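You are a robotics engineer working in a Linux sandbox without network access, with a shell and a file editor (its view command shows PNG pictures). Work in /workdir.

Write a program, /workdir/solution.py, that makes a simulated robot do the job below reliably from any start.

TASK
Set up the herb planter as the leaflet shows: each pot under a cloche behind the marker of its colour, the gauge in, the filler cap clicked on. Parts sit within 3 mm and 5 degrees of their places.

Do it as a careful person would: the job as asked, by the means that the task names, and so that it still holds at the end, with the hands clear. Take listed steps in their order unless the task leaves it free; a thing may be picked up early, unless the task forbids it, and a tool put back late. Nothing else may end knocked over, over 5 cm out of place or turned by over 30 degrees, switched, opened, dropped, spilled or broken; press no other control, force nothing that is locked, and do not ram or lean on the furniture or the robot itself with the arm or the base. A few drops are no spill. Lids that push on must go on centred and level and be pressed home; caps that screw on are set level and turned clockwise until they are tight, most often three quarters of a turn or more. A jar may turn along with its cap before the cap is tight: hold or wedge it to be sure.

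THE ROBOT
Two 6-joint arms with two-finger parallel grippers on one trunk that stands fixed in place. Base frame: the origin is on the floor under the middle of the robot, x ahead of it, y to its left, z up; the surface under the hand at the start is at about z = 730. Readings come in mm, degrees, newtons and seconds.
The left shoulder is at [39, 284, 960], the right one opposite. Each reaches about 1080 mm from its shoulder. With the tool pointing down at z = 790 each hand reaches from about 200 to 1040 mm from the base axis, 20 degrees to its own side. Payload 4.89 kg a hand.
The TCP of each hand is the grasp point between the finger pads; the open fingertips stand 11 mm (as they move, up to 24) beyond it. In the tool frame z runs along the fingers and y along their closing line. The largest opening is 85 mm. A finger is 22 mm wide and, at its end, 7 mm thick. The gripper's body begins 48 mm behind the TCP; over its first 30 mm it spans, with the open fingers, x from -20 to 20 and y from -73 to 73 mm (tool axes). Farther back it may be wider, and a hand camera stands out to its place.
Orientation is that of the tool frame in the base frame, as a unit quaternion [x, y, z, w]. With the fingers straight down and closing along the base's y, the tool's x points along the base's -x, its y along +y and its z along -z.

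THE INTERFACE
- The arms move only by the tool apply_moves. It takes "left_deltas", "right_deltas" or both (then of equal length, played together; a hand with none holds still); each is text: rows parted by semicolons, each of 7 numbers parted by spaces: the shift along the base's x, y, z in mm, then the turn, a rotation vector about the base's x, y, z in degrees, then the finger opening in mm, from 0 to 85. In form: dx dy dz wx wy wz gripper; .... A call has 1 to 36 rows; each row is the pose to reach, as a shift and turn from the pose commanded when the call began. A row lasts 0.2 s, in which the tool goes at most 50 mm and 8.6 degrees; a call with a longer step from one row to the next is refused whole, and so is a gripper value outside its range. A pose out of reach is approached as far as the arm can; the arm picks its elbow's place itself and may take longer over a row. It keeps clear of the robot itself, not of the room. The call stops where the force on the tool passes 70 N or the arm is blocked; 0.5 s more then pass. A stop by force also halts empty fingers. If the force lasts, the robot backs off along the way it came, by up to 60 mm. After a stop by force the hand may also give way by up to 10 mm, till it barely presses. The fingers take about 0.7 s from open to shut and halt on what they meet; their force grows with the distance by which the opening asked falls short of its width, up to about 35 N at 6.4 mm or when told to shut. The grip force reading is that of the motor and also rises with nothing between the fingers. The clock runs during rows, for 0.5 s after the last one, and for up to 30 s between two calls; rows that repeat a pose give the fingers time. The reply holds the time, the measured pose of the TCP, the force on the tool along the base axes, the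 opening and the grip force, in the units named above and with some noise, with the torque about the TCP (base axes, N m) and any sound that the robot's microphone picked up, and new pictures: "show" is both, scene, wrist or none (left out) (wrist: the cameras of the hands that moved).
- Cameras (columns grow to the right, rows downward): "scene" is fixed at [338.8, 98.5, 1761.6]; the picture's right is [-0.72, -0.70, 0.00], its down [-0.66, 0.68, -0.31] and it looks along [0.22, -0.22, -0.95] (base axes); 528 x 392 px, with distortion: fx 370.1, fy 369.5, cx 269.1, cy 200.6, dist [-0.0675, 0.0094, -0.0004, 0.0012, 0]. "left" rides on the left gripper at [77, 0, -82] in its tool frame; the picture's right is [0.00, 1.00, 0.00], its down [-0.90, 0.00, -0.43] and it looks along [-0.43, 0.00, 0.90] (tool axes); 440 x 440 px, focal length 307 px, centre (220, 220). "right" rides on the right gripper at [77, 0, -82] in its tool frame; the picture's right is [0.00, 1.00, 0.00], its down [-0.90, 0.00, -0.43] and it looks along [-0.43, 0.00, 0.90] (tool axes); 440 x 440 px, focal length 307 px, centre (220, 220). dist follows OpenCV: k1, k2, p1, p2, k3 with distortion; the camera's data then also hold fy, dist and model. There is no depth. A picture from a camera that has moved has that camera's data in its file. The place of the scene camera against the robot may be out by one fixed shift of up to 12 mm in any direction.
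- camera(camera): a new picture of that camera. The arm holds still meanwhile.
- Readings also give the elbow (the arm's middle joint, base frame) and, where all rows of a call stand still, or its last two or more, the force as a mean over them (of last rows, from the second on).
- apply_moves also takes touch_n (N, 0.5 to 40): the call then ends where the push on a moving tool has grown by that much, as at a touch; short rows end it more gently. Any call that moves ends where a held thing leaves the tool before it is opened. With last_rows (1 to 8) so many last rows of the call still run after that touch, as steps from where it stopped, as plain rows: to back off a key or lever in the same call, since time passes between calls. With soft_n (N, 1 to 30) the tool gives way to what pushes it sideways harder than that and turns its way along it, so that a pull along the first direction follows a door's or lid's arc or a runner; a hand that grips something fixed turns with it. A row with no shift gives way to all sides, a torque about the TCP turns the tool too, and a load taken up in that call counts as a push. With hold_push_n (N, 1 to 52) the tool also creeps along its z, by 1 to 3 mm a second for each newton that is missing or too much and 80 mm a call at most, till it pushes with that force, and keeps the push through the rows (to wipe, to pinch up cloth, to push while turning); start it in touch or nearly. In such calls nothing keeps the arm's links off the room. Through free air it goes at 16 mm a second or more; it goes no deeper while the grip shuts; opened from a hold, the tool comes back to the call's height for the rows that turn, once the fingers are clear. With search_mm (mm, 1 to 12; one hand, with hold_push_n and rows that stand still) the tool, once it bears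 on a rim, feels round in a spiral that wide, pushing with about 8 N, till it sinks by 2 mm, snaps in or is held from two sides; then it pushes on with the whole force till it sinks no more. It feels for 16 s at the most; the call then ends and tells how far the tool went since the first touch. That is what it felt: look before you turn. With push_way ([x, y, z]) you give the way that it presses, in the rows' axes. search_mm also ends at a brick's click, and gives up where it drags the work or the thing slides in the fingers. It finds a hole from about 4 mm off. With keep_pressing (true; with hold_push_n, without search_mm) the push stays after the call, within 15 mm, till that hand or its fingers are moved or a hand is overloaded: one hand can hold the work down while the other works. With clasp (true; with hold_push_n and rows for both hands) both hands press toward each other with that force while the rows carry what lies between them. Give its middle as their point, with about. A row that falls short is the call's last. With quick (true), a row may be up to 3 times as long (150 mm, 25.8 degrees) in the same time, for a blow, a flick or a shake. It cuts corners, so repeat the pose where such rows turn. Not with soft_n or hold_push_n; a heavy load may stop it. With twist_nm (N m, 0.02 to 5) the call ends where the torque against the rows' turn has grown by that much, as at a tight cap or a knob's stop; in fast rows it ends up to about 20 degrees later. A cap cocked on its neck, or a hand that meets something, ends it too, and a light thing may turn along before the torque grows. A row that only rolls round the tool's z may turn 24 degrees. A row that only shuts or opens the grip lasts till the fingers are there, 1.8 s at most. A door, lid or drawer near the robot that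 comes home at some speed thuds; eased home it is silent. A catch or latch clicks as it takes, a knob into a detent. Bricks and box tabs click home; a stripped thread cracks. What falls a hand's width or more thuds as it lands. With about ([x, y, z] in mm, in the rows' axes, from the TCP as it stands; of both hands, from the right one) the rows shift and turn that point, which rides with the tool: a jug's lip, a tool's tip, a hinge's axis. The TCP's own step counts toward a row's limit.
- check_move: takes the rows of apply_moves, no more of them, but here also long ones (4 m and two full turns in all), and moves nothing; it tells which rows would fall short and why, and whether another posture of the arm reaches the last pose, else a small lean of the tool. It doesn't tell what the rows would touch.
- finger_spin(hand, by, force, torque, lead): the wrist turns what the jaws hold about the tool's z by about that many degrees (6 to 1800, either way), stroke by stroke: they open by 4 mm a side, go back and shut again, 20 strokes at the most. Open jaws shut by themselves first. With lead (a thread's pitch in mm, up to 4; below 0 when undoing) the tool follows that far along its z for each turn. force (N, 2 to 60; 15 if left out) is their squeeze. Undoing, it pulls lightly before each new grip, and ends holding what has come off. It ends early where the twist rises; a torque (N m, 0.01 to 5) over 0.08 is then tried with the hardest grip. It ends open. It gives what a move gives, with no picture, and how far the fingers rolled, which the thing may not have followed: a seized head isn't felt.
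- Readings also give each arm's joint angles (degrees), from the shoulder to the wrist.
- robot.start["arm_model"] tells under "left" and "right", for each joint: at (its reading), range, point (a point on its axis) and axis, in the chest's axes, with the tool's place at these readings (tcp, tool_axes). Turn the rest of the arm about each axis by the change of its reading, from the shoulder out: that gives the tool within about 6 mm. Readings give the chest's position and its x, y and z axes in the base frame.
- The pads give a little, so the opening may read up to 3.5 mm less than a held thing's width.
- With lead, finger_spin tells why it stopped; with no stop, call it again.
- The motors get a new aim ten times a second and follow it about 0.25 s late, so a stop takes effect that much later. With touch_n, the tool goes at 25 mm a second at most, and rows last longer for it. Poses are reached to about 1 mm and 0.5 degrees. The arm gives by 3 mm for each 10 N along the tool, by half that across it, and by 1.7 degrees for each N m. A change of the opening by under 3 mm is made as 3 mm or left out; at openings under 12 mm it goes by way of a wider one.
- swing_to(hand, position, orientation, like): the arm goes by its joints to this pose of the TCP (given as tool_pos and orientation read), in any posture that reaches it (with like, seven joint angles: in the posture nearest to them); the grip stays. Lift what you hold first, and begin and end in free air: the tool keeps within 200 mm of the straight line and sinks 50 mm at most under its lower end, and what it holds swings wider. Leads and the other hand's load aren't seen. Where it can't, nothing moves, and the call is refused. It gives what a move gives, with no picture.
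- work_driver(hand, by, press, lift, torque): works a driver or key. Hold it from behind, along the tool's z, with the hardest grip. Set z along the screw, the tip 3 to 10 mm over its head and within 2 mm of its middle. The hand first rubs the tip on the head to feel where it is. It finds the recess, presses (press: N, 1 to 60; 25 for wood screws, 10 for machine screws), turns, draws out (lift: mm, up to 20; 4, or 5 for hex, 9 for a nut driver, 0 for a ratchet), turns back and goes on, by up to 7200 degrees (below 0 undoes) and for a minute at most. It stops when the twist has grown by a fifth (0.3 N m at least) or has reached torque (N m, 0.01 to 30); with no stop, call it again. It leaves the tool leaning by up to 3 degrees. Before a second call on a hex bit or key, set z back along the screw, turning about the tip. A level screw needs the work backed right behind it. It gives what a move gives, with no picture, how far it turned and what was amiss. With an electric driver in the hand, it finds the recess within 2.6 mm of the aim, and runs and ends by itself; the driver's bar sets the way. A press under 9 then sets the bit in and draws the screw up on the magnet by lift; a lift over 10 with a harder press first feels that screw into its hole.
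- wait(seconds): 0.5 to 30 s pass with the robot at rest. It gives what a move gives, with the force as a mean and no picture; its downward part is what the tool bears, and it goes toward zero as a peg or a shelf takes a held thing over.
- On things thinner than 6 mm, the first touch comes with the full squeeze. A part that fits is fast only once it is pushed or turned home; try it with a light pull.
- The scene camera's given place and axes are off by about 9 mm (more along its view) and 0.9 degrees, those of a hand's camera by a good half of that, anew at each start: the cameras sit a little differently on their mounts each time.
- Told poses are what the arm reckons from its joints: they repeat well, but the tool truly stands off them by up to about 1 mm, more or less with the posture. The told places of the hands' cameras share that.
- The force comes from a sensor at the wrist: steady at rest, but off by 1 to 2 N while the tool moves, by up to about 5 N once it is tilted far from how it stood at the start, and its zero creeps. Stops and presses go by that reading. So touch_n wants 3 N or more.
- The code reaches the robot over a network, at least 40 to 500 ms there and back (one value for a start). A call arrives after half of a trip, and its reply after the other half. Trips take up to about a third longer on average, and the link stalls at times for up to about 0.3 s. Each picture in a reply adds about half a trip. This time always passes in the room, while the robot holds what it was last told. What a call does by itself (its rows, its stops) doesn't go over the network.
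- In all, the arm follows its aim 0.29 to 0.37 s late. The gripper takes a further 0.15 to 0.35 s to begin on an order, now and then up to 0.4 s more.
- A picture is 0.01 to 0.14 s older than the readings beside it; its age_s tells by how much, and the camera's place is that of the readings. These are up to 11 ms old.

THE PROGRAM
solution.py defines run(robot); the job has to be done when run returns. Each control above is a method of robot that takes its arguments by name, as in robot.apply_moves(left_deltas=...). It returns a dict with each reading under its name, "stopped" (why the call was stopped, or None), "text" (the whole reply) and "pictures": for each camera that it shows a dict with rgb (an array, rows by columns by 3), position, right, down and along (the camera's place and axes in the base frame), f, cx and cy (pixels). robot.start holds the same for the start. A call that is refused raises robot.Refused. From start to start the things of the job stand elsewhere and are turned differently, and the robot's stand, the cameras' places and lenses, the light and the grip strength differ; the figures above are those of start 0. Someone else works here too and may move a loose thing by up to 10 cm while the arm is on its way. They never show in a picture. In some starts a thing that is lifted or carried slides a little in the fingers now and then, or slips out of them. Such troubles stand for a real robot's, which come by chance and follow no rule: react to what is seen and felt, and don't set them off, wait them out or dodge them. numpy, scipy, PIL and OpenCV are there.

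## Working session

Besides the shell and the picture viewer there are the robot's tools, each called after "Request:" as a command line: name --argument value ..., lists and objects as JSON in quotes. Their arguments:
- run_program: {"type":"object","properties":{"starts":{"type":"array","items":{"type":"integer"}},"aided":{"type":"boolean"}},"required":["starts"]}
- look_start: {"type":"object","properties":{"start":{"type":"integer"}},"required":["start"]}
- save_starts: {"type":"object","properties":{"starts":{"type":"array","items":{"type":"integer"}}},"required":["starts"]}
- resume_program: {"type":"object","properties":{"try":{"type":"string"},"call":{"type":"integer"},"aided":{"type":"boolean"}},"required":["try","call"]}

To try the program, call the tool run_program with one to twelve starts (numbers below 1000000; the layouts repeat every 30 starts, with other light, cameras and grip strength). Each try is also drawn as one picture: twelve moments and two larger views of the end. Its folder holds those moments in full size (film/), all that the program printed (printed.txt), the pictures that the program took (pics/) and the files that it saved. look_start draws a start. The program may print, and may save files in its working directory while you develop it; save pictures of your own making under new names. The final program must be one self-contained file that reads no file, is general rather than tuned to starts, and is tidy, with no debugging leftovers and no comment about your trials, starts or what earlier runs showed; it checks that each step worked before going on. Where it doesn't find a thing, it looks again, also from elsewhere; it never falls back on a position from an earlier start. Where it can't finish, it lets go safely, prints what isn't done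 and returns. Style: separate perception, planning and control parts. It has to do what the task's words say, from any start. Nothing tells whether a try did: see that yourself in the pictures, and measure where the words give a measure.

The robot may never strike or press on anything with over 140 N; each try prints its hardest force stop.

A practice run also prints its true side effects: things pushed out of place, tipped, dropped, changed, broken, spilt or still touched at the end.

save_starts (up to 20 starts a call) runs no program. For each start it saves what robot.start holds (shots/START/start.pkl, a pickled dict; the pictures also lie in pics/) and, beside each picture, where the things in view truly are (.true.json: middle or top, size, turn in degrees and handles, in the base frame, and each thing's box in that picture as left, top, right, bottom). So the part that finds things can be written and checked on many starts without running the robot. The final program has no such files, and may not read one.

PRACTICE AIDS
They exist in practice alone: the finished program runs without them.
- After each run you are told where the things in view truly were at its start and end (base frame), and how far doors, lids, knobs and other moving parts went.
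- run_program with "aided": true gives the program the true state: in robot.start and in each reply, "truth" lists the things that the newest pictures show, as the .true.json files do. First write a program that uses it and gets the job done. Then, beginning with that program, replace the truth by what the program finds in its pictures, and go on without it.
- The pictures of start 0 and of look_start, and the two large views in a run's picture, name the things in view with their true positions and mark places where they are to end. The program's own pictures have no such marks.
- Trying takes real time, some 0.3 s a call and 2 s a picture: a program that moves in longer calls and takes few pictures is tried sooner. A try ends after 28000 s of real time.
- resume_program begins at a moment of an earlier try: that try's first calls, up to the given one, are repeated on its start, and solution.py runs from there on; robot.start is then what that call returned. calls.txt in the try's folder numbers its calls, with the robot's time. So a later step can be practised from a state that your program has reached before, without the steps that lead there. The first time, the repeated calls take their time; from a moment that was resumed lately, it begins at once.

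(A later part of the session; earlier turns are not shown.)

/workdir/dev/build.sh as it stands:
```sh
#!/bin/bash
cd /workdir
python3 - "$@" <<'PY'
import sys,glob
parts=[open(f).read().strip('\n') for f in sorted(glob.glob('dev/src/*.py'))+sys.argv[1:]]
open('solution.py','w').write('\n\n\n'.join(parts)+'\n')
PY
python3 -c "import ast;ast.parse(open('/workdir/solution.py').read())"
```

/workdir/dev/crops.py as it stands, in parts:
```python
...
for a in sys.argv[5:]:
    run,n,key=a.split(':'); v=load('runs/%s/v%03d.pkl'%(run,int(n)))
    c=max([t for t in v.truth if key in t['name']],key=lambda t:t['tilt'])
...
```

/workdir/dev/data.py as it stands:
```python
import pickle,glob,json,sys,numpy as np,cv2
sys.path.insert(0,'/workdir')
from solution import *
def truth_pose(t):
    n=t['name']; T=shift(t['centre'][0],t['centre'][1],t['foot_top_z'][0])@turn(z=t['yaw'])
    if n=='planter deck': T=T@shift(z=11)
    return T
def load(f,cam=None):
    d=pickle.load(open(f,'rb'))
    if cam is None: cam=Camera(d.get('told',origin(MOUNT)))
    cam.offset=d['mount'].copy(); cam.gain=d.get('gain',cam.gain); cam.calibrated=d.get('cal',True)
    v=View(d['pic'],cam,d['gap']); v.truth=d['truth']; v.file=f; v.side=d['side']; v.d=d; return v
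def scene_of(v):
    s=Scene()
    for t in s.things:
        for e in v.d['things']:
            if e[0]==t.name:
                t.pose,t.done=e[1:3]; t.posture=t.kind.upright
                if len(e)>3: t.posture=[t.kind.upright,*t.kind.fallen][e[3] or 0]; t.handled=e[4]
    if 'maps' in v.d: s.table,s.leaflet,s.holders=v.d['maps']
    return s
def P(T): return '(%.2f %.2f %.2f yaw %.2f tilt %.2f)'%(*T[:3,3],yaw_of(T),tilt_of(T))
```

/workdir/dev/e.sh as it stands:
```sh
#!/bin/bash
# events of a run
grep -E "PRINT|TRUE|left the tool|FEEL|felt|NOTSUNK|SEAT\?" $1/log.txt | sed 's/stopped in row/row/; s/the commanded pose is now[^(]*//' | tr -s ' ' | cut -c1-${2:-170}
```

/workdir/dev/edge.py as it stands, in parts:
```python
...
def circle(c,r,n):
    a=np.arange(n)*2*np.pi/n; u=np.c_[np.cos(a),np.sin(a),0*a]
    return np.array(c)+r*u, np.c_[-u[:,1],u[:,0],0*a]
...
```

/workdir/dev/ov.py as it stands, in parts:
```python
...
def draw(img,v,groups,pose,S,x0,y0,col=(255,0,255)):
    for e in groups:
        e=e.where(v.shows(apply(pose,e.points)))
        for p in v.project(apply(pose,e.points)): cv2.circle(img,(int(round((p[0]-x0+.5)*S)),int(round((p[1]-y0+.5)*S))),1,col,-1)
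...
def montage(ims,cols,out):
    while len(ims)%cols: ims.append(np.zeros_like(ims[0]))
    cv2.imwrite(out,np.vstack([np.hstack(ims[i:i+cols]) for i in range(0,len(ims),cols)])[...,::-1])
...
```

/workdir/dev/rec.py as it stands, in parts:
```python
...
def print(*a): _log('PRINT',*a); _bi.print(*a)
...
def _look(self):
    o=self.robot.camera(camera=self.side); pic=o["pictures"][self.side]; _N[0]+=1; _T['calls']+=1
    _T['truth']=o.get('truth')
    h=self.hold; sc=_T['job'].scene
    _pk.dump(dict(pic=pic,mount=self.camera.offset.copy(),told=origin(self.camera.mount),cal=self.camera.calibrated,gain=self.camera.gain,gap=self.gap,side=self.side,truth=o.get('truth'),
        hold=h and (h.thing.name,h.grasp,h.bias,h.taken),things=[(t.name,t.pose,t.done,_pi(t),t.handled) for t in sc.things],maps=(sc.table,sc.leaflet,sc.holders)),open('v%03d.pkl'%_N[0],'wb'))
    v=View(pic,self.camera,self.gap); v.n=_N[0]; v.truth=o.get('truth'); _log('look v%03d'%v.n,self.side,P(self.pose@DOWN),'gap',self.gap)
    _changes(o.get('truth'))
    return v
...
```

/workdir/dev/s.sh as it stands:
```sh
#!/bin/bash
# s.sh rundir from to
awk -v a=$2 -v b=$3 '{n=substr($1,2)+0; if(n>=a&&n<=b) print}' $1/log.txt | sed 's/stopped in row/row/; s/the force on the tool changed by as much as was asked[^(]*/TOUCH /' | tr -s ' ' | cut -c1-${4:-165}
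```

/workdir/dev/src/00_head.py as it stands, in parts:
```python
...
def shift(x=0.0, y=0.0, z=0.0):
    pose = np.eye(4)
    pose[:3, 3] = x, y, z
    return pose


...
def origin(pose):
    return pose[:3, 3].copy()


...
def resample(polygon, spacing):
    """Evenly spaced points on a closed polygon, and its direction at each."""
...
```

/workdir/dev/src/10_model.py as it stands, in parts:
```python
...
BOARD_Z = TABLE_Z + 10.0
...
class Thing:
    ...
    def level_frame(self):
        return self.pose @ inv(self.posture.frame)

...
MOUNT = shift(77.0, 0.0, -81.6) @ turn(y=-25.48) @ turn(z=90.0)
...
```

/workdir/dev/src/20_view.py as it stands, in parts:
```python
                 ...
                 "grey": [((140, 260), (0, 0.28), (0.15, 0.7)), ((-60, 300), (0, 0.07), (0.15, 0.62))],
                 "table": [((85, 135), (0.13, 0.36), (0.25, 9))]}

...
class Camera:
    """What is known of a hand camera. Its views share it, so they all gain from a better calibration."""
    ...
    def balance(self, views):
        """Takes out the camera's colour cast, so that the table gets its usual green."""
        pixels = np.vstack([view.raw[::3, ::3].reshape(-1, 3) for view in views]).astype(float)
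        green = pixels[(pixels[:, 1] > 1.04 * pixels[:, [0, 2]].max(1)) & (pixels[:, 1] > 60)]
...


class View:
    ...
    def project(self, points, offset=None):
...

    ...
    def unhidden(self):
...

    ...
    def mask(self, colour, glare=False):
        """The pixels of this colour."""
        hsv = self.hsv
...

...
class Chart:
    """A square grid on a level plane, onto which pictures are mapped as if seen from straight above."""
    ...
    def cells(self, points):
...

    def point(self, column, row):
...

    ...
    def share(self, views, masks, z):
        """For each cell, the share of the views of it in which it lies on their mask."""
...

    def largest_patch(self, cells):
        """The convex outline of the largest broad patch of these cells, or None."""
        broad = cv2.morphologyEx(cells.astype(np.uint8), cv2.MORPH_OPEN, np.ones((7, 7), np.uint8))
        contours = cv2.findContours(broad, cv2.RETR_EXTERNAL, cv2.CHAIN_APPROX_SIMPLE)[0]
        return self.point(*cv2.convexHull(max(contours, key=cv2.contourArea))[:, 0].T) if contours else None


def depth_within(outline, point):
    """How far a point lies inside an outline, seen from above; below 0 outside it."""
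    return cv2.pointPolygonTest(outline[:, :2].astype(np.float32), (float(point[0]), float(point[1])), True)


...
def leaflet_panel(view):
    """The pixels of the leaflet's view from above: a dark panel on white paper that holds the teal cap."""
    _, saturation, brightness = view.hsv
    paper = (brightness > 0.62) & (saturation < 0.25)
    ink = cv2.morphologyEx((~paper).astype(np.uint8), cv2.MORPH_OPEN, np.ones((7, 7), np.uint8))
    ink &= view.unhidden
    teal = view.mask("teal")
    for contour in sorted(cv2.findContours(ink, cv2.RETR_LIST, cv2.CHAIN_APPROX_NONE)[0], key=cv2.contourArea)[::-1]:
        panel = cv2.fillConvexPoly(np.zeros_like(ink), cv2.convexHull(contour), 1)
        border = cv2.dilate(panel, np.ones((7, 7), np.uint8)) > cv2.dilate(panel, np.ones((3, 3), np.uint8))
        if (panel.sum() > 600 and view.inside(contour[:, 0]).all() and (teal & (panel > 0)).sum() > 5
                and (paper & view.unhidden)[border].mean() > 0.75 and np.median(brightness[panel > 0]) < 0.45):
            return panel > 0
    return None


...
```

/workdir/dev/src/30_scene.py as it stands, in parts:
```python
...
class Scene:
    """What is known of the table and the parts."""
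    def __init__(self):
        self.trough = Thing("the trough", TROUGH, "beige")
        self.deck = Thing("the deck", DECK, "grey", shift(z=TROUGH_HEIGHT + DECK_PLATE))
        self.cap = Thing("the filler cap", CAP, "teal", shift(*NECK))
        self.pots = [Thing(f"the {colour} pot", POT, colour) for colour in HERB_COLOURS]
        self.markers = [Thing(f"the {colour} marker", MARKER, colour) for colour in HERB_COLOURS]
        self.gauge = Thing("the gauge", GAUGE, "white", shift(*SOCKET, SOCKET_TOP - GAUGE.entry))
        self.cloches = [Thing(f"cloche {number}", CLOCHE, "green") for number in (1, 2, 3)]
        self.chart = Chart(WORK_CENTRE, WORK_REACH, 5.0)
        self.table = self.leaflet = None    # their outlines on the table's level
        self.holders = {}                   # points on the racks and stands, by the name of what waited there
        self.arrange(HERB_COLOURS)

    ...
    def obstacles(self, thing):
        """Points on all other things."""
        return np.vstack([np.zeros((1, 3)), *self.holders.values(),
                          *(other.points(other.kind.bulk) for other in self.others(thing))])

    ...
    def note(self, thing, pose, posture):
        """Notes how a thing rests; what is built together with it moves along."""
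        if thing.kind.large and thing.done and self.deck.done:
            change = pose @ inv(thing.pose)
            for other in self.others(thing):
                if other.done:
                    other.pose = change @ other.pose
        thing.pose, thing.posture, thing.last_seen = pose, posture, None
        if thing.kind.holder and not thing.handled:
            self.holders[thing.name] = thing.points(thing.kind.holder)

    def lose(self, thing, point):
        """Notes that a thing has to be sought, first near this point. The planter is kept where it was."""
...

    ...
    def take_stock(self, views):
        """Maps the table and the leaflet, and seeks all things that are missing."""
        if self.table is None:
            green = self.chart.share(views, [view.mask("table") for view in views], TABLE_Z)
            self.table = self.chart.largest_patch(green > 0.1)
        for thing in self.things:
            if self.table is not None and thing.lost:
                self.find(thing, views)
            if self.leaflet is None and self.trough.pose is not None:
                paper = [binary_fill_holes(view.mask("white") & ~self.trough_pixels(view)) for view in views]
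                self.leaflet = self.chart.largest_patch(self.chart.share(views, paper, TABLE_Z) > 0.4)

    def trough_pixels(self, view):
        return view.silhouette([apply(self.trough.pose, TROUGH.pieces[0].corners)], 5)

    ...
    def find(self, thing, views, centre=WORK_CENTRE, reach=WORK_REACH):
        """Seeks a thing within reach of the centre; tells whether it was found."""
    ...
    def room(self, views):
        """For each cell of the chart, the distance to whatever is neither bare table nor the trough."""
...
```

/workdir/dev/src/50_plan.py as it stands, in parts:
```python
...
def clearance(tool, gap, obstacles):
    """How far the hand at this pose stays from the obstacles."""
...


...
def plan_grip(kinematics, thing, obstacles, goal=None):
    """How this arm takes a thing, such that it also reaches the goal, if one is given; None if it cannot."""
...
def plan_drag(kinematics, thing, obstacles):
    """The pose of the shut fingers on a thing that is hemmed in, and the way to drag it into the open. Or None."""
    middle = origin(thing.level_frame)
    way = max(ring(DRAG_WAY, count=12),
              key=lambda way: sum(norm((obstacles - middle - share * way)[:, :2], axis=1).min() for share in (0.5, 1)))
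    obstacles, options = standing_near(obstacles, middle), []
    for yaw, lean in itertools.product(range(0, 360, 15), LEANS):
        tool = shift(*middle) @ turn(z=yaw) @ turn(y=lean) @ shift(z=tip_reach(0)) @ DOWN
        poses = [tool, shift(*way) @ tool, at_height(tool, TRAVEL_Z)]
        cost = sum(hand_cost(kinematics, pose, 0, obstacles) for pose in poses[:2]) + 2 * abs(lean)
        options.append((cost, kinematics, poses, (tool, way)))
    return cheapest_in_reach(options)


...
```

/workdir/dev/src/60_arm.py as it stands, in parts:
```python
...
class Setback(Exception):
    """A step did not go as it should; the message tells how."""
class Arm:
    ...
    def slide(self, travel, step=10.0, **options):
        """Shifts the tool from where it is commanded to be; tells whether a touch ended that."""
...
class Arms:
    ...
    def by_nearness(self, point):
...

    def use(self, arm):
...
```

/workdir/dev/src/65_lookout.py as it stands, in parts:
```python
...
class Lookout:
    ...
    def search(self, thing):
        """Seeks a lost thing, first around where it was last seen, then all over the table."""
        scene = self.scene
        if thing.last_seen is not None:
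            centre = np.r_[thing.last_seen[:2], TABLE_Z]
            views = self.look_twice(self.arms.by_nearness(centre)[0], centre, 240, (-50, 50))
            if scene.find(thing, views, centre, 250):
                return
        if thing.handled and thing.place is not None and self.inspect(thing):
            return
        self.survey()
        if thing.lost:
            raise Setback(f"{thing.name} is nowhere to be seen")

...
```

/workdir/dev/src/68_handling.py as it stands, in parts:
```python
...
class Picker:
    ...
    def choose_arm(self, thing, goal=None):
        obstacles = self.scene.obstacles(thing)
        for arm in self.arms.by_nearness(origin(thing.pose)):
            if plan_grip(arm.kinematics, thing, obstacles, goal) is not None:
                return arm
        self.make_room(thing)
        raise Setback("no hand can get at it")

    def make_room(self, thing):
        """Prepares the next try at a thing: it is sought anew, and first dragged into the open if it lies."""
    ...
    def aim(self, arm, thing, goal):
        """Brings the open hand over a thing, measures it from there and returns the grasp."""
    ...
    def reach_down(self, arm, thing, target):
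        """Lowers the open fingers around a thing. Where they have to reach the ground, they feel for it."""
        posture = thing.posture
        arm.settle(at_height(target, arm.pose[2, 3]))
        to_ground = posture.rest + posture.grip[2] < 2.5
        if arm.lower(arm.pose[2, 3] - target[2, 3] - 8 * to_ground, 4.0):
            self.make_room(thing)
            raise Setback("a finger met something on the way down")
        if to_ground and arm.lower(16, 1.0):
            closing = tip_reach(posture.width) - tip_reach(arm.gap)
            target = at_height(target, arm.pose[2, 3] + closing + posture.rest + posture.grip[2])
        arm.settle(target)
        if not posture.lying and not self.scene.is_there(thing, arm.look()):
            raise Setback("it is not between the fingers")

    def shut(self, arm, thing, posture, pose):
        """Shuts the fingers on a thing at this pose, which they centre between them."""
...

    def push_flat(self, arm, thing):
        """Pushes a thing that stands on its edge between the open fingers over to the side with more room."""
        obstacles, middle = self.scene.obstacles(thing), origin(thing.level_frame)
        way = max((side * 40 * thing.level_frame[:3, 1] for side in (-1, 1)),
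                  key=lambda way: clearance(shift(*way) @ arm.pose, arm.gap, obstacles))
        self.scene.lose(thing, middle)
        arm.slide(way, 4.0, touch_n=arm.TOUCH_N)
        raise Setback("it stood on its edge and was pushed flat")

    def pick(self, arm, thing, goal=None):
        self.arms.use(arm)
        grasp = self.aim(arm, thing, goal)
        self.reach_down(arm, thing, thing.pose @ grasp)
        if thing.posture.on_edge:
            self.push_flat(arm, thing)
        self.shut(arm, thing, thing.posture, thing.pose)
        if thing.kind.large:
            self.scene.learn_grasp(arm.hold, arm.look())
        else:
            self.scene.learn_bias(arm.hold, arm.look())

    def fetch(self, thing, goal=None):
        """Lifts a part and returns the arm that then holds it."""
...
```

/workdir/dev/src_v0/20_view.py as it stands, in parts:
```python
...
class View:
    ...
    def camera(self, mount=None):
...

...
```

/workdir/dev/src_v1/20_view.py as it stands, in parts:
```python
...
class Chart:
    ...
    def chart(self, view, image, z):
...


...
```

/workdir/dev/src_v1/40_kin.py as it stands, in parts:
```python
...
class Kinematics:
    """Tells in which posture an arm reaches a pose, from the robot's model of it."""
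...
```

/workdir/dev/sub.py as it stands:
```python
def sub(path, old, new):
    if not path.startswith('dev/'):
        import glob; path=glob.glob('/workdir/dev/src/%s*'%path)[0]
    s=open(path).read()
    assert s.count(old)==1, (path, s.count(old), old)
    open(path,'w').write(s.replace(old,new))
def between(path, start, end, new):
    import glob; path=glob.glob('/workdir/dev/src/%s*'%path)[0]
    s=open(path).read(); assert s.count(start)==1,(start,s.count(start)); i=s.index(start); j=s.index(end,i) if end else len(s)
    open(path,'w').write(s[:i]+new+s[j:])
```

Request:
run_program --starts '[8,3]' --aided true

```text
start 8: the program ran to its end; ended at 1402 s after 699 calls; force stops 0; side effects: none; picture: runs/019_start8/film.png
truly, at the start (base frame, mm): planter trough middle [594.0, -152.0, 759.0], turned -42.0 degrees; planter deck middle [695.0, 100.0, 753.0], turned 0.0 degrees; red basil pot middle [790.0, -395.0, 768.0], turned -90.0 degrees; red basil marker middle [623.0, 222.0, 759.0], turned 0.0 degrees; cloche middle [600.0, -505.0, 778.0], turned -90.0 degrees; yellow chives pot middle [600.0, -395.0, 768.0], turned -90.0 degrees; yellow chives marker middle [668.0, 222.0, 759.0], turned 0.0 degrees; cloche middle [695.0, -505.0, 778.0], turned -90.0 degrees; blue parsley pot middle [695.0, -395.0, 768.0], turned -90.0 degrees; blue parsley marker middle [578.0, 222.0, 759.0], turned 0.0 degrees; cloche middle [790.0, -505.0, 778.0], turned -90.0 degrees; water gauge middle [735.0, 222.0, 783.0], turned -90.0 degrees; filler cap middle [805.0, 222.0, 748.0], turned -90.0 degrees; leaflet middle [960.0, -150.0, 863.0], turned -90.0 degrees; planter deck board middle [695.0, 150.0, 750.0], turned -90.0 degrees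; herb pot board middle [695.0, -450.0, 735.0], turned -90.0 degrees
truly, at the end (base frame, mm): planter trough middle [420.0, -20.0, 759.0], turned -90.0 degrees; planter deck middle [419.0, -20.0, 794.0], turned -90.0 degrees; cloche middle [429.0, 71.0, 830.0], turned -15.0 degrees; yellow chives pot middle [429.0, -4.0, 778.0], turned -60.0 degrees; yellow chives marker middle [377.0, -5.0, 811.0], turned -90.0 degrees; blue parsley pot middle [429.0, -81.0, 778.0], turned -45.0 degrees; blue parsley marker middle [377.0, -81.0, 811.0], turned 90.0 degrees; water gauge middle [398.0, -137.0, 788.0], turned -105.0 degrees; filler cap middle [441.0, -137.0, 801.0], turned -136.0 degrees; herb pot board middle [695.0, -450.0, 735.0], turned -90.0 degrees
the red marker: DROPPED on purpose
the yellow marker: DROPPED on purpose
the blue marker: DROPPED on purpose
the blue marker: it stood on its edge and was pushed flat
the blue marker: no hand can get at it
The planter is set up.

start 3: the program ran to its end; ended at 1490 s after 817 calls; force stops 0; side effects: none; picture: runs/019_start3/film.png
truly, at the start (base frame, mm): planter trough middle [711.0, -91.0, 759.0], turned -46.0 degrees; planter deck middle [792.0, 172.0, 753.0], turned -2.0 degrees; red basil pot middle [870.0, -331.0, 768.0], turned -73.0 degrees; red basil marker middle [724.0, 296.0, 759.0], turned -2.0 degrees; cloche middle [700.0, -455.0, 778.0], turned -90.0 degrees; yellow chives pot middle [700.0, -345.0, 768.0], turned -90.0 degrees; yellow chives marker middle [769.0, 294.0, 759.0], turned -2.0 degrees; cloche middle [795.0, -455.0, 778.0], turned -90.0 degrees; blue parsley pot middle [782.0, -338.0, 768.0], turned -173.0 degrees; blue parsley marker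 middle [679.0, 297.0, 759.0], turned -2.0 degrees; cloche middle [890.0, -455.0, 778.0], turned -90.0 degrees; water gauge middle [836.0, 292.0, 783.0], turned -92.0 degrees; filler cap middle [906.0, 290.0, 748.0], turned -92.0 degrees; planter deck board middle [793.0, 222.0, 750.0], turned -92.0 degrees
truly, at the end (base frame, mm): planter trough middle [500.0, -20.0, 759.0], turned -90.0 degrees; planter deck middle [500.0, -20.0, 794.0], turned -90.0 degrees; red basil pot middle [510.0, 71.0, 778.0], turned -43.0 degrees; cloche middle [510.0, -5.0, 830.0], turned -45.0 degrees; yellow chives pot middle [510.0, -5.0, 778.0], turned -60.0 degrees; yellow chives marker middle [458.0, -5.0, 811.0], turned -89.0 degrees; cloche middle [511.0, -81.0, 830.0], turned -60.0 degrees; blue parsley pot middle [511.0, -80.0, 778.0], turned -127.0 degrees; blue parsley marker middle [785.0, 66.0, 731.0], turned -89.0 degrees; cloche middle [511.0, 72.0, 830.0], turned -44.0 degrees; water gauge middle [481.0, -138.0, 788.0], turned -119.0 degrees; filler cap middle [523.0, -137.0, 801.0], turned -136.0 degrees
the trough: a finger met something on the way down
the red marker: DROPPED on purpose
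the yellow marker: DROPPED on purpose
the yellow marker: no hand can get at it
the blue marker: DROPPED on purpose
the blue marker: it stood on its edge and was pushed flat
the blue marker: no hand can get at it
the blue marker: it slipped out of the fingers
the blue marker: the fingers shut to 0 mm
the blue marker: the fingers shut to 0 mm
the blue marker: the fingers shut to 0 mm
the blue marker: the fingers shut to 0 mm
the blue marker: the fingers shut to 0 mm
the blue marker: the fingers shut to 0 mm
the blue marker: the fingers shut to 0 mm
the blue marker: the fingers shut to 0 mm
Not done: the blue marker is not in its place.
```

```bash
cd /workdir; R=runs/019_start3; dev/s.sh $R 18 34 170 | grep -v "fit.* 0\.[0-6][0-9]/" | tail -8; dev/e.sh $R 130 | grep -v SEAT | tail -18 | head -12; n=$(grep "slipped" $R/log.txt | head -1 | sed 's/\[\([0-9]*\) .*/\1/'); dev/s.sh $R $((n-26)) $((n+24)) 170 | grep -v "fit.* 0\.[0-7][0-9]/"
```

```text
[23 48s] look v010 right (709.4 -90.9 960.3 yaw -45.5 tilt 0.1) gap 85.0
[23 48s] fit the trough p0 [10] (710.2 -90.8 730.0 yaw -45.7 tilt 0.0) 1.00/158/0.3 err [-0.8 0.2 -0. ] yaw 0.3
[26 52s] look v011 right (672.9 -126.7 841.0 yaw -45.5 tilt 0.1) gap 29.6
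[26 52s] fit the trough p0 [10, 11] (710.1 -90.8 730.0 yaw -45.7 tilt 0.0) 0.90/221/0.3 err [-0.9 0.2 -0. ] yaw 0.3
[30 58s] STOP row 12 (right hand): TOUCH (672.7 -126.3 804.8 yaw -46.1 tilt 0.4) [-0.5 -0.5 0.6] gap 29.6
[30 58s] PRINT the trough: a finger met something on the way down
[33 62s] look v012 right (710.2 -91.3 969.4 yaw -22.8 tilt 0.3) gap 85.0
[33 62s] TRUE planter trough [647.0, -66.0, 759.0] yaw -45.0 tilt 0
[540 1032s] STOP row 20 (right hand): the held thing left the tool; (656.8 -42.3 930.0 yaw -82.3 tilt 41.0) [ 0.3 -1.1 0.1] gap 0.
[540 1032s] PRINT the blue marker: it slipped out of the fingers
[545 1041s] TRUE blue parsley marker [784.0, 82.0, 731.0] yaw -92.0 tilt 90
[562 1079s] PRINT the blue marker: the fingers shut to 0 mm
[565 1083s] TRUE blue parsley marker [785.0, 77.0, 731.0] yaw -89.0 tilt 90
[565 1083s] TRUE water gauge [828.0, 287.0, 783.0] yaw -88.0 tilt 0
[565 1083s] TRUE planter deck board [789.0, 214.0, 750.0] yaw -89.0 tilt 0
[577 1102s] PRINT the blue marker: the fingers shut to 0 mm
[580 1106s] TRUE blue parsley marker [785.0, 66.0, 731.0] yaw -89.0 tilt 90
[580 1106s] TRUE water gauge [829.0, 292.0, 783.0] yaw -89.0 tilt 0
[580 1106s] TRUE planter deck board [789.0, 220.0, 750.0] yaw -89.0 tilt 0
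[737 1364s] PRINT the blue marker: the fingers shut to 0 mm
[517 981s] STOP row 22 (right hand): TOUCH (515.7 -213.7 756.5 yaw 75.0 tilt 0.3) [-0.4 -0.2 0.6] gap 0.0
[518 985s] PRINT the blue marker: no hand can get at it
[521 992s] look v118 right (515.4 -213.6 969.8 yaw -25.7 tilt 0.2) gap 85.0
[521 992s] TRUE blue parsley marker [520.0, -271.0, 731.0] yaw -90.0 tilt 90
[523 996s] look v119 right (515.5 -213.5 969.8 yaw 74.3 tilt 0.2) gap 85.0
[523 996s] fit the blue marker p1 [119, 118] (538.0 -272.3 731.5 yaw -90.3 tilt 90.0) 0.99/191/0.1 err [-0.5 -1.2 0.5] ttilt 90
[523 996s] fit the blue marker p1 [119, 118] (538.0 -272.3 731.5 yaw -90.3 tilt 90.0) 0.99/191/0.1 err [-0.5 -1.2 0.5] ttilt 90
[525 1004s] look v120 right (512.1 -272.5 930.5 yaw -0.3 tilt 0.3) gap 85.0
[525 1004s] fit the blue marker p1 [120] (538.0 -272.4 731.5 yaw -90.4 tilt 90.0) 1.00/94/0.2 err [-0.5 -1.3 0.5] ttilt 90
[527 1006s] look v121 right (512.1 -272.5 808.4 yaw -0.2 tilt 0.3) gap 58.1
[527 1006s] fit the blue marker p1 [120, 121] (538.1 -271.9 731.5 yaw -90.6 tilt 90.0) 0.91/172/0.1 err [-0.4 -0.7 0.5] ttilt 90
[532 1017s] STOP row 14 (right hand): TOUCH (512.7 -272.0 748.9 yaw -0.3 tilt 0.3) [-0.5 0.5 -0.2] gap 58.1
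[537 1022s] look v122 right (511.7 -271.3 753.4 yaw -0.9 tilt 0.3) gap 33.9
[537 1022s] bias the blue marker change [ 0.2 -1.7 -1.3] [-0.6 -0. -0. ] 1.00/60/0.1 GRASP err [-1.3 -0.1 -0.5] ttilt 90 tilt 90
[538 1024s] HANDOVER right the blue marker
[540 1032s] STOP row 20 (right hand): the held thing left the tool; the commanded pose is now the measured one thud (656.8 -42.3 930.0 yaw -82.3 tilt 41.0) [ 0.3 -1.1 0.1
[540 1032s] PRINT the blue marker: it slipped out of the fingers
[545 1041s] look v123 right (657.5 -48.1 970.6 yaw -18.2 tilt 0.2) gap 85.0
[545 1041s] TRUE blue parsley marker [784.0, 82.0, 731.0] yaw -92.0 tilt 90
[547 1046s] look v124 right (657.9 -47.9 969.6 yaw 82.1 tilt 0.1) gap 85.0
[547 1046s] fit the blue marker p1 [123, 124] (801.9 79.5 731.5 yaw -92.5 tilt 90.0) 0.95/179/0.2 err [-0.6 -1.7 0.5] ttilt 90
[547 1046s] fit the blue marker p1 [123, 124] (801.9 79.5 731.5 yaw -92.5 tilt 90.0) 0.95/179/0.2 err [-0.6 -1.7 0.5] ttilt 90
[550 1060s] look v125 left (775.1 80.4 930.2 yaw -2.5 tilt 0.3) gap 85.0
[550 1060s] fit the blue marker p1 [125] (802.7 80.9 731.5 yaw -92.2 tilt 90.0) 1.00/94/0.2 err [ 0.2 -0.4 0.5] ttilt 90
[552 1062s] look v126 left (776.5 82.3 807.9 yaw -2.5 tilt 0.3) gap 58.1
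[552 1062s] fit the blue marker p1 [125, 126] (802.4 80.7 731.5 yaw -92.2 tilt 90.0) 0.88/166/0.1 err [-0.1 -0.6 0.5] ttilt 90
[557 1072s] STOP row 7 (left hand): TOUCH (776.3 82.5 759.2 yaw -2.4 tilt 0.3) [0.6 0.6 1.7] gap 58.1
[562 1079s] PRINT the blue marker: the fingers shut to 0 mm
```

```bash
cd /workdir && python - <<'EOF'
import sys; sys.path.insert(0,'dev')
from sub import *
sub('20','''                 "table": [''','''                 "wood": [((20, 36), (0.4, 0.8), (0.25, 0.9))],
                 "table": [''')
between('20','    def largest_patch(','def depth_within(','''    def patches(self, cells):
        """The convex outlines of the broad patches of these cells, the largest first."""
        broad = cv2.morphologyEx(cells.astype(np.uint8), cv2.MORPH_OPEN, np.ones((7, 7), np.uint8))
        contours = cv2.findContours(broad, cv2.RETR_EXTERNAL, cv2.CHAIN_APPROX_SIMPLE)[0]
        return [self.point(*cv2.convexHull(contour)[:, 0].T)
                for contour in sorted(contours, key=cv2.contourArea, reverse=True)]

    def largest_patch(self, cells):
        return next(iter(self.patches(cells)), None)


''')
sub('30','''            self.table = self.chart.largest_patch(green > 0.1)
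''','''            self.table = self.chart.largest_patch(green > 0.1)
            wood = self.chart.share(views, [view.mask("wood") for view in views], BOARD_Z)
            for number, outline in enumerate(self.chart.patches(wood > 0.25)):
                self.fixtures[number] = resample(np.c_[outline, np.full(len(outline), BOARD_Z - 4)], 4.0)[0]
''')
sub('30','''        self.holders = {}                   # points on the racks and stands, by the name of what waited there
''','''        self.fixtures = {}                  # points on the boards' edges, the racks and the stand
''')
sub('30','*self.holders.values()','*self.fixtures.values()')
sub('30','self.holders[thing.name]','self.fixtures[thing.name]')
sub('68','''            self.make_room(thing)
            raise Setback("a finger met something on the way down")''','''            raise Setback("a finger met something on the way down")''')
between('68','    def push_flat(','        if thing.kind.large:\n            self.scene.learn_grasp','''    def push_flat(self, arm, thing):
        """Pushes a thing that stands on its edge between the open fingers over to the side with more room."""
        obstacles = self.scene.obstacles(thing)
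        way = max((side * 40 * thing.level_frame[:3, 1] for side in (-1, 1)),
                  key=lambda way: clearance(shift(*way) @ arm.pose, arm.gap, obstacles))
        arm.slide(way, 4.0, touch_n=arm.TOUCH_N)
        self.scene.lose(thing, origin(thing.level_frame))

    def pick(self, arm, thing, goal=None):
        self.arms.use(arm)
        grasp = self.aim(arm, thing, goal)
        try:
            self.reach_down(arm, thing, thing.pose @ grasp)
            if thing.posture.on_edge:
                self.push_flat(arm, thing)
                raise Setback("it stood on its edge and was pushed flat")
            self.shut(arm, thing, thing.posture, thing.pose)
        except Setback:
            if not thing.lost:
                self.make_room(thing)
            raise
''')
sub('68','''        middle = origin(thing.level_frame)
        for arm in self.arms.by_nearness(middle) if''','''        middle = origin(thing.level_frame)
        for arm in self.arms.by_nearness(middle) if''')
sub('dev/rec.py','sc.holders','sc.fixtures'); sub('dev/data.py','s.holders','s.fixtures')
EOF
dev/build.sh; cat > /tmp/t.py <<'EOF'
import sys,time; sys.path.insert(0,'/workdir/dev')
from ov import *
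ims=[]
for r in ['runs/014_start%d'%i for i in (2,3,4,5,6,8,9,10,11,12,13,14)]:
    cams={}; views=[]
    for n in range(1,9):
        d=pickle.load(open('%s/v%03d.pkl'%(r,n),'rb')); cams.setdefault(d['side'],Camera(d.get('told',origin(MOUNT))))
        v=load('%s/v%03d.pkl'%(r,n),cams[d['side']]); v.camera.calibrated=False; views.append(v)
    for side,c in cams.items(): c.balance([v for v in views if v.side==side])
    s=Scene(); s.find=lambda *a:None; s.take_stock(views)
    seen=sum(s.chart.draw(v,v.unhidden,BOARD_Z) for v in views)
    img=(sum(s.chart.draw(v,v.raw*v.unhidden[...,None],BOARD_Z) for v in views)/np.maximum(seen,.5)[...,None]).astype(np.uint8)
    for p in s.fixtures.values():
        for c in s.chart.cells(p): img[int(round(c[1])),int(round(c[0]))]=(255,0,255)
    ims.append(cv2.resize(img[20:280,50:260],None,fx=1.3,fy=1.3))
montage(ims,6,'/tmp/a.png')
EOF
python /tmp/t.py
```

```text
(no output)
```

View /tmp/a.png

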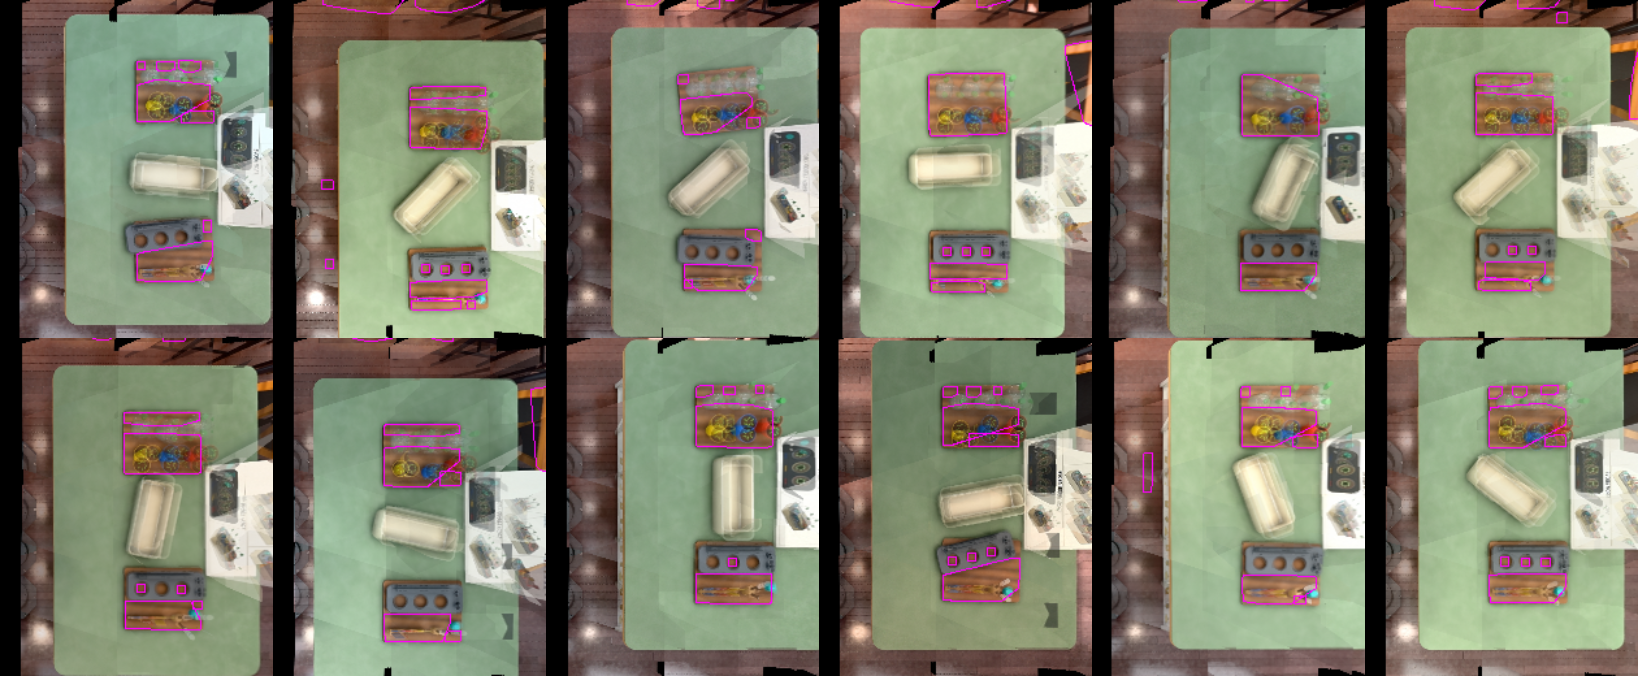

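```bash
cd /workdir && python - <<'EOF'
import sys; sys.path.insert(0,'dev')
from sub import *
between('20','    def patches(','def depth_within(','''    def largest_patch(self, cells):
        """The convex outline of the largest broad patch of these cells, or None."""
        contours = cv2.findContours(broad(cells), cv2.RETR_EXTERNAL, cv2.CHAIN_APPROX_SIMPLE)[0]
        return self.point(*cv2.convexHull(max(contours, key=cv2.contourArea))[:, 0].T) if contours else None


def broad(mask):
    """A mask without its specks and thin lines."""
    return cv2.morphologyEx(mask.astype(np.uint8), cv2.MORPH_OPEN, np.ones((7, 7), np.uint8))


''')
sub('20','''    ink = cv2.morphologyEx((~paper).astype(np.uint8), cv2.MORPH_OPEN, np.ones((7, 7), np.uint8))
    ink &= view.unhidden
''','''    ink = broad(~paper) & view.unhidden
''')
between('30','            wood = self.chart.share','        for thing in self.things:\n            if self.table','')
sub('30','''    def trough_pixels(''','''    def note_boards(self, views, centre):
        """Notes the boards' edges around the centre: where their wood meets the table."""
        chart, z = Chart(centre, 300, 3.0), BOARD_Z - 4
        wood, table = (broad(chart.share(views, [view.mask(colour) for view in views], z) > 0.4)
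                       for colour in ("wood", "table"))
        rows, columns = np.nonzero(wood & cv2.dilate(table, np.ones((7, 7), np.uint8)))
        self.fixtures["the boards"] = np.c_[chart.point(columns, rows), np.full(len(rows), z)]

    def trough_pixels(''')
sub('65','''            if scene.find(thing, views, centre, 250):''','''            scene.note_boards(views, centre)
            if scene.find(thing, views, centre, 250):''')
EOF
dev/build.sh; cat > /tmp/t.py <<'EOF'
import sys,time; sys.path.insert(0,'/workdir/dev')
from ov import *
ims=[]
st=pickle.load(open(sorted(glob.glob('/workdir/shots/*/start.pkl'))[0],'rb')); K=Kinematics(st,'left')
for r,ns in (('019_start3',(123,124)),('019_start3',(127,128)),('016_start8',(43,44)),('016_start3',(107,108))):
    views=[load('runs/%s/v%03d.pkl'%(r,n)) for n in ns]; s=scene_of(views[0]); s.note_boards(views,origin(views[0].tool))
    v=views[0]; img=v.raw.copy()
    for p in v.project(s.fixtures['the boards']): cv2.circle(img,(int(p[0]),int(p[1])),0,(255,0,255),-1)
    ims.append(img)
    if r[2]=='9':
        th=s.markers[2]; s.find(th,views,origin(v.tool),250); print(plan_grip(K,th,s.obstacles(th)) is not None,plan_drag(K,th,s.obstacles(th))[1].round())
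montage(ims,4,'/tmp/a.png')
EOF
python /tmp/t.py
```

```text
True [-30. -52.   0.]
True [ -0. -60.   0.]
```

View /tmp/a.png

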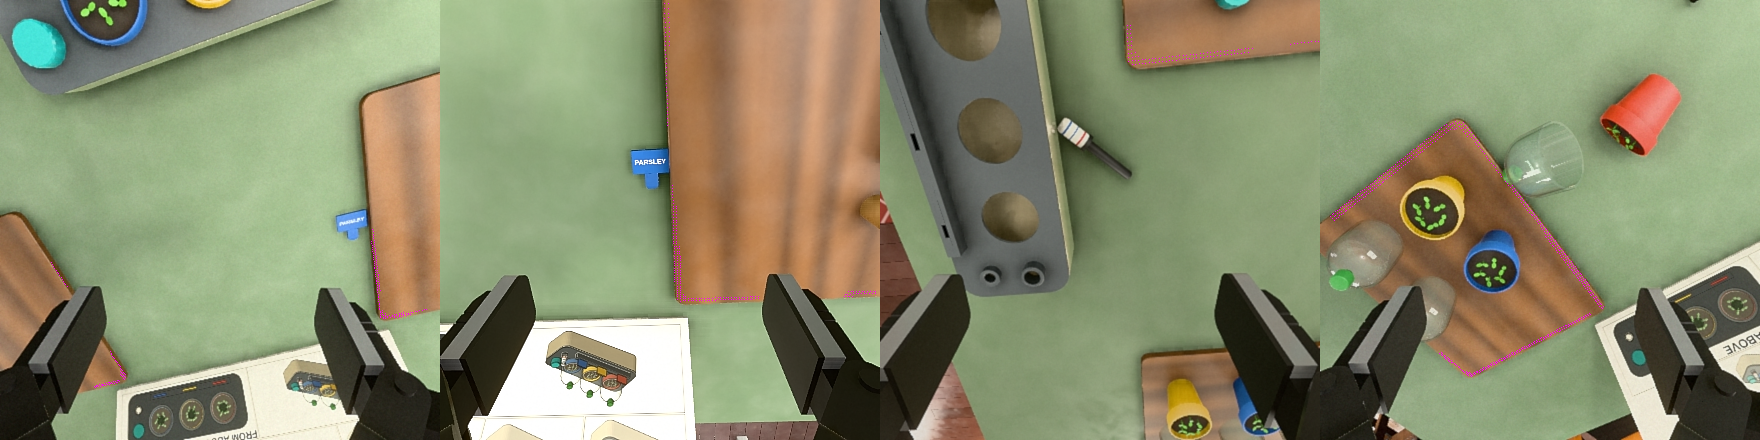

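```bash
cd /workdir && ls dev dev/src && wc -l dev/src/*.py && ls runs | tail -8
```

```text
dev:
ba1.pkl
ba1.py
ba2.py
ba3.py
build.sh
crops.py
data.py
e.sh
edge.py
exp1.py
exp2.py
exp3.py
exp4.py
explib.py
gaugefit.py
geo.py
hold
lens.py
mont.py
moved.py
ov.py
rec.py
s.sh
shapefit.py
side.py
src
src_v0
src_v1
sub.py
t1.py
t_fallen.py
t_find.py
t_slide.py
t_stock.py
tr.py
x_drop.py
x_slip.py

dev/src:
00_head.py
10_model.py
20_view.py
25_fit.py
30_scene.py
40_kin.py
50_plan.py
60_arm.py
65_lookout.py
68_handling.py
70_job.py
  144 dev/src/00_head.py
  195 dev/src/10_model.py
  240 dev/src/20_view.py
  275 dev/src/25_fit.py
  307 dev/src/30_scene.py
   56 dev/src/40_kin.py
  231 dev/src/50_plan.py
  162 dev/src/60_arm.py
   93 dev/src/65_lookout.py
  249 dev/src/68_handling.py
  150 dev/src/70_job.py
 2102 total
016_start3
016_start8
017_start3
017_start8
018_start3
018_start8
019_start3
019_start8
```

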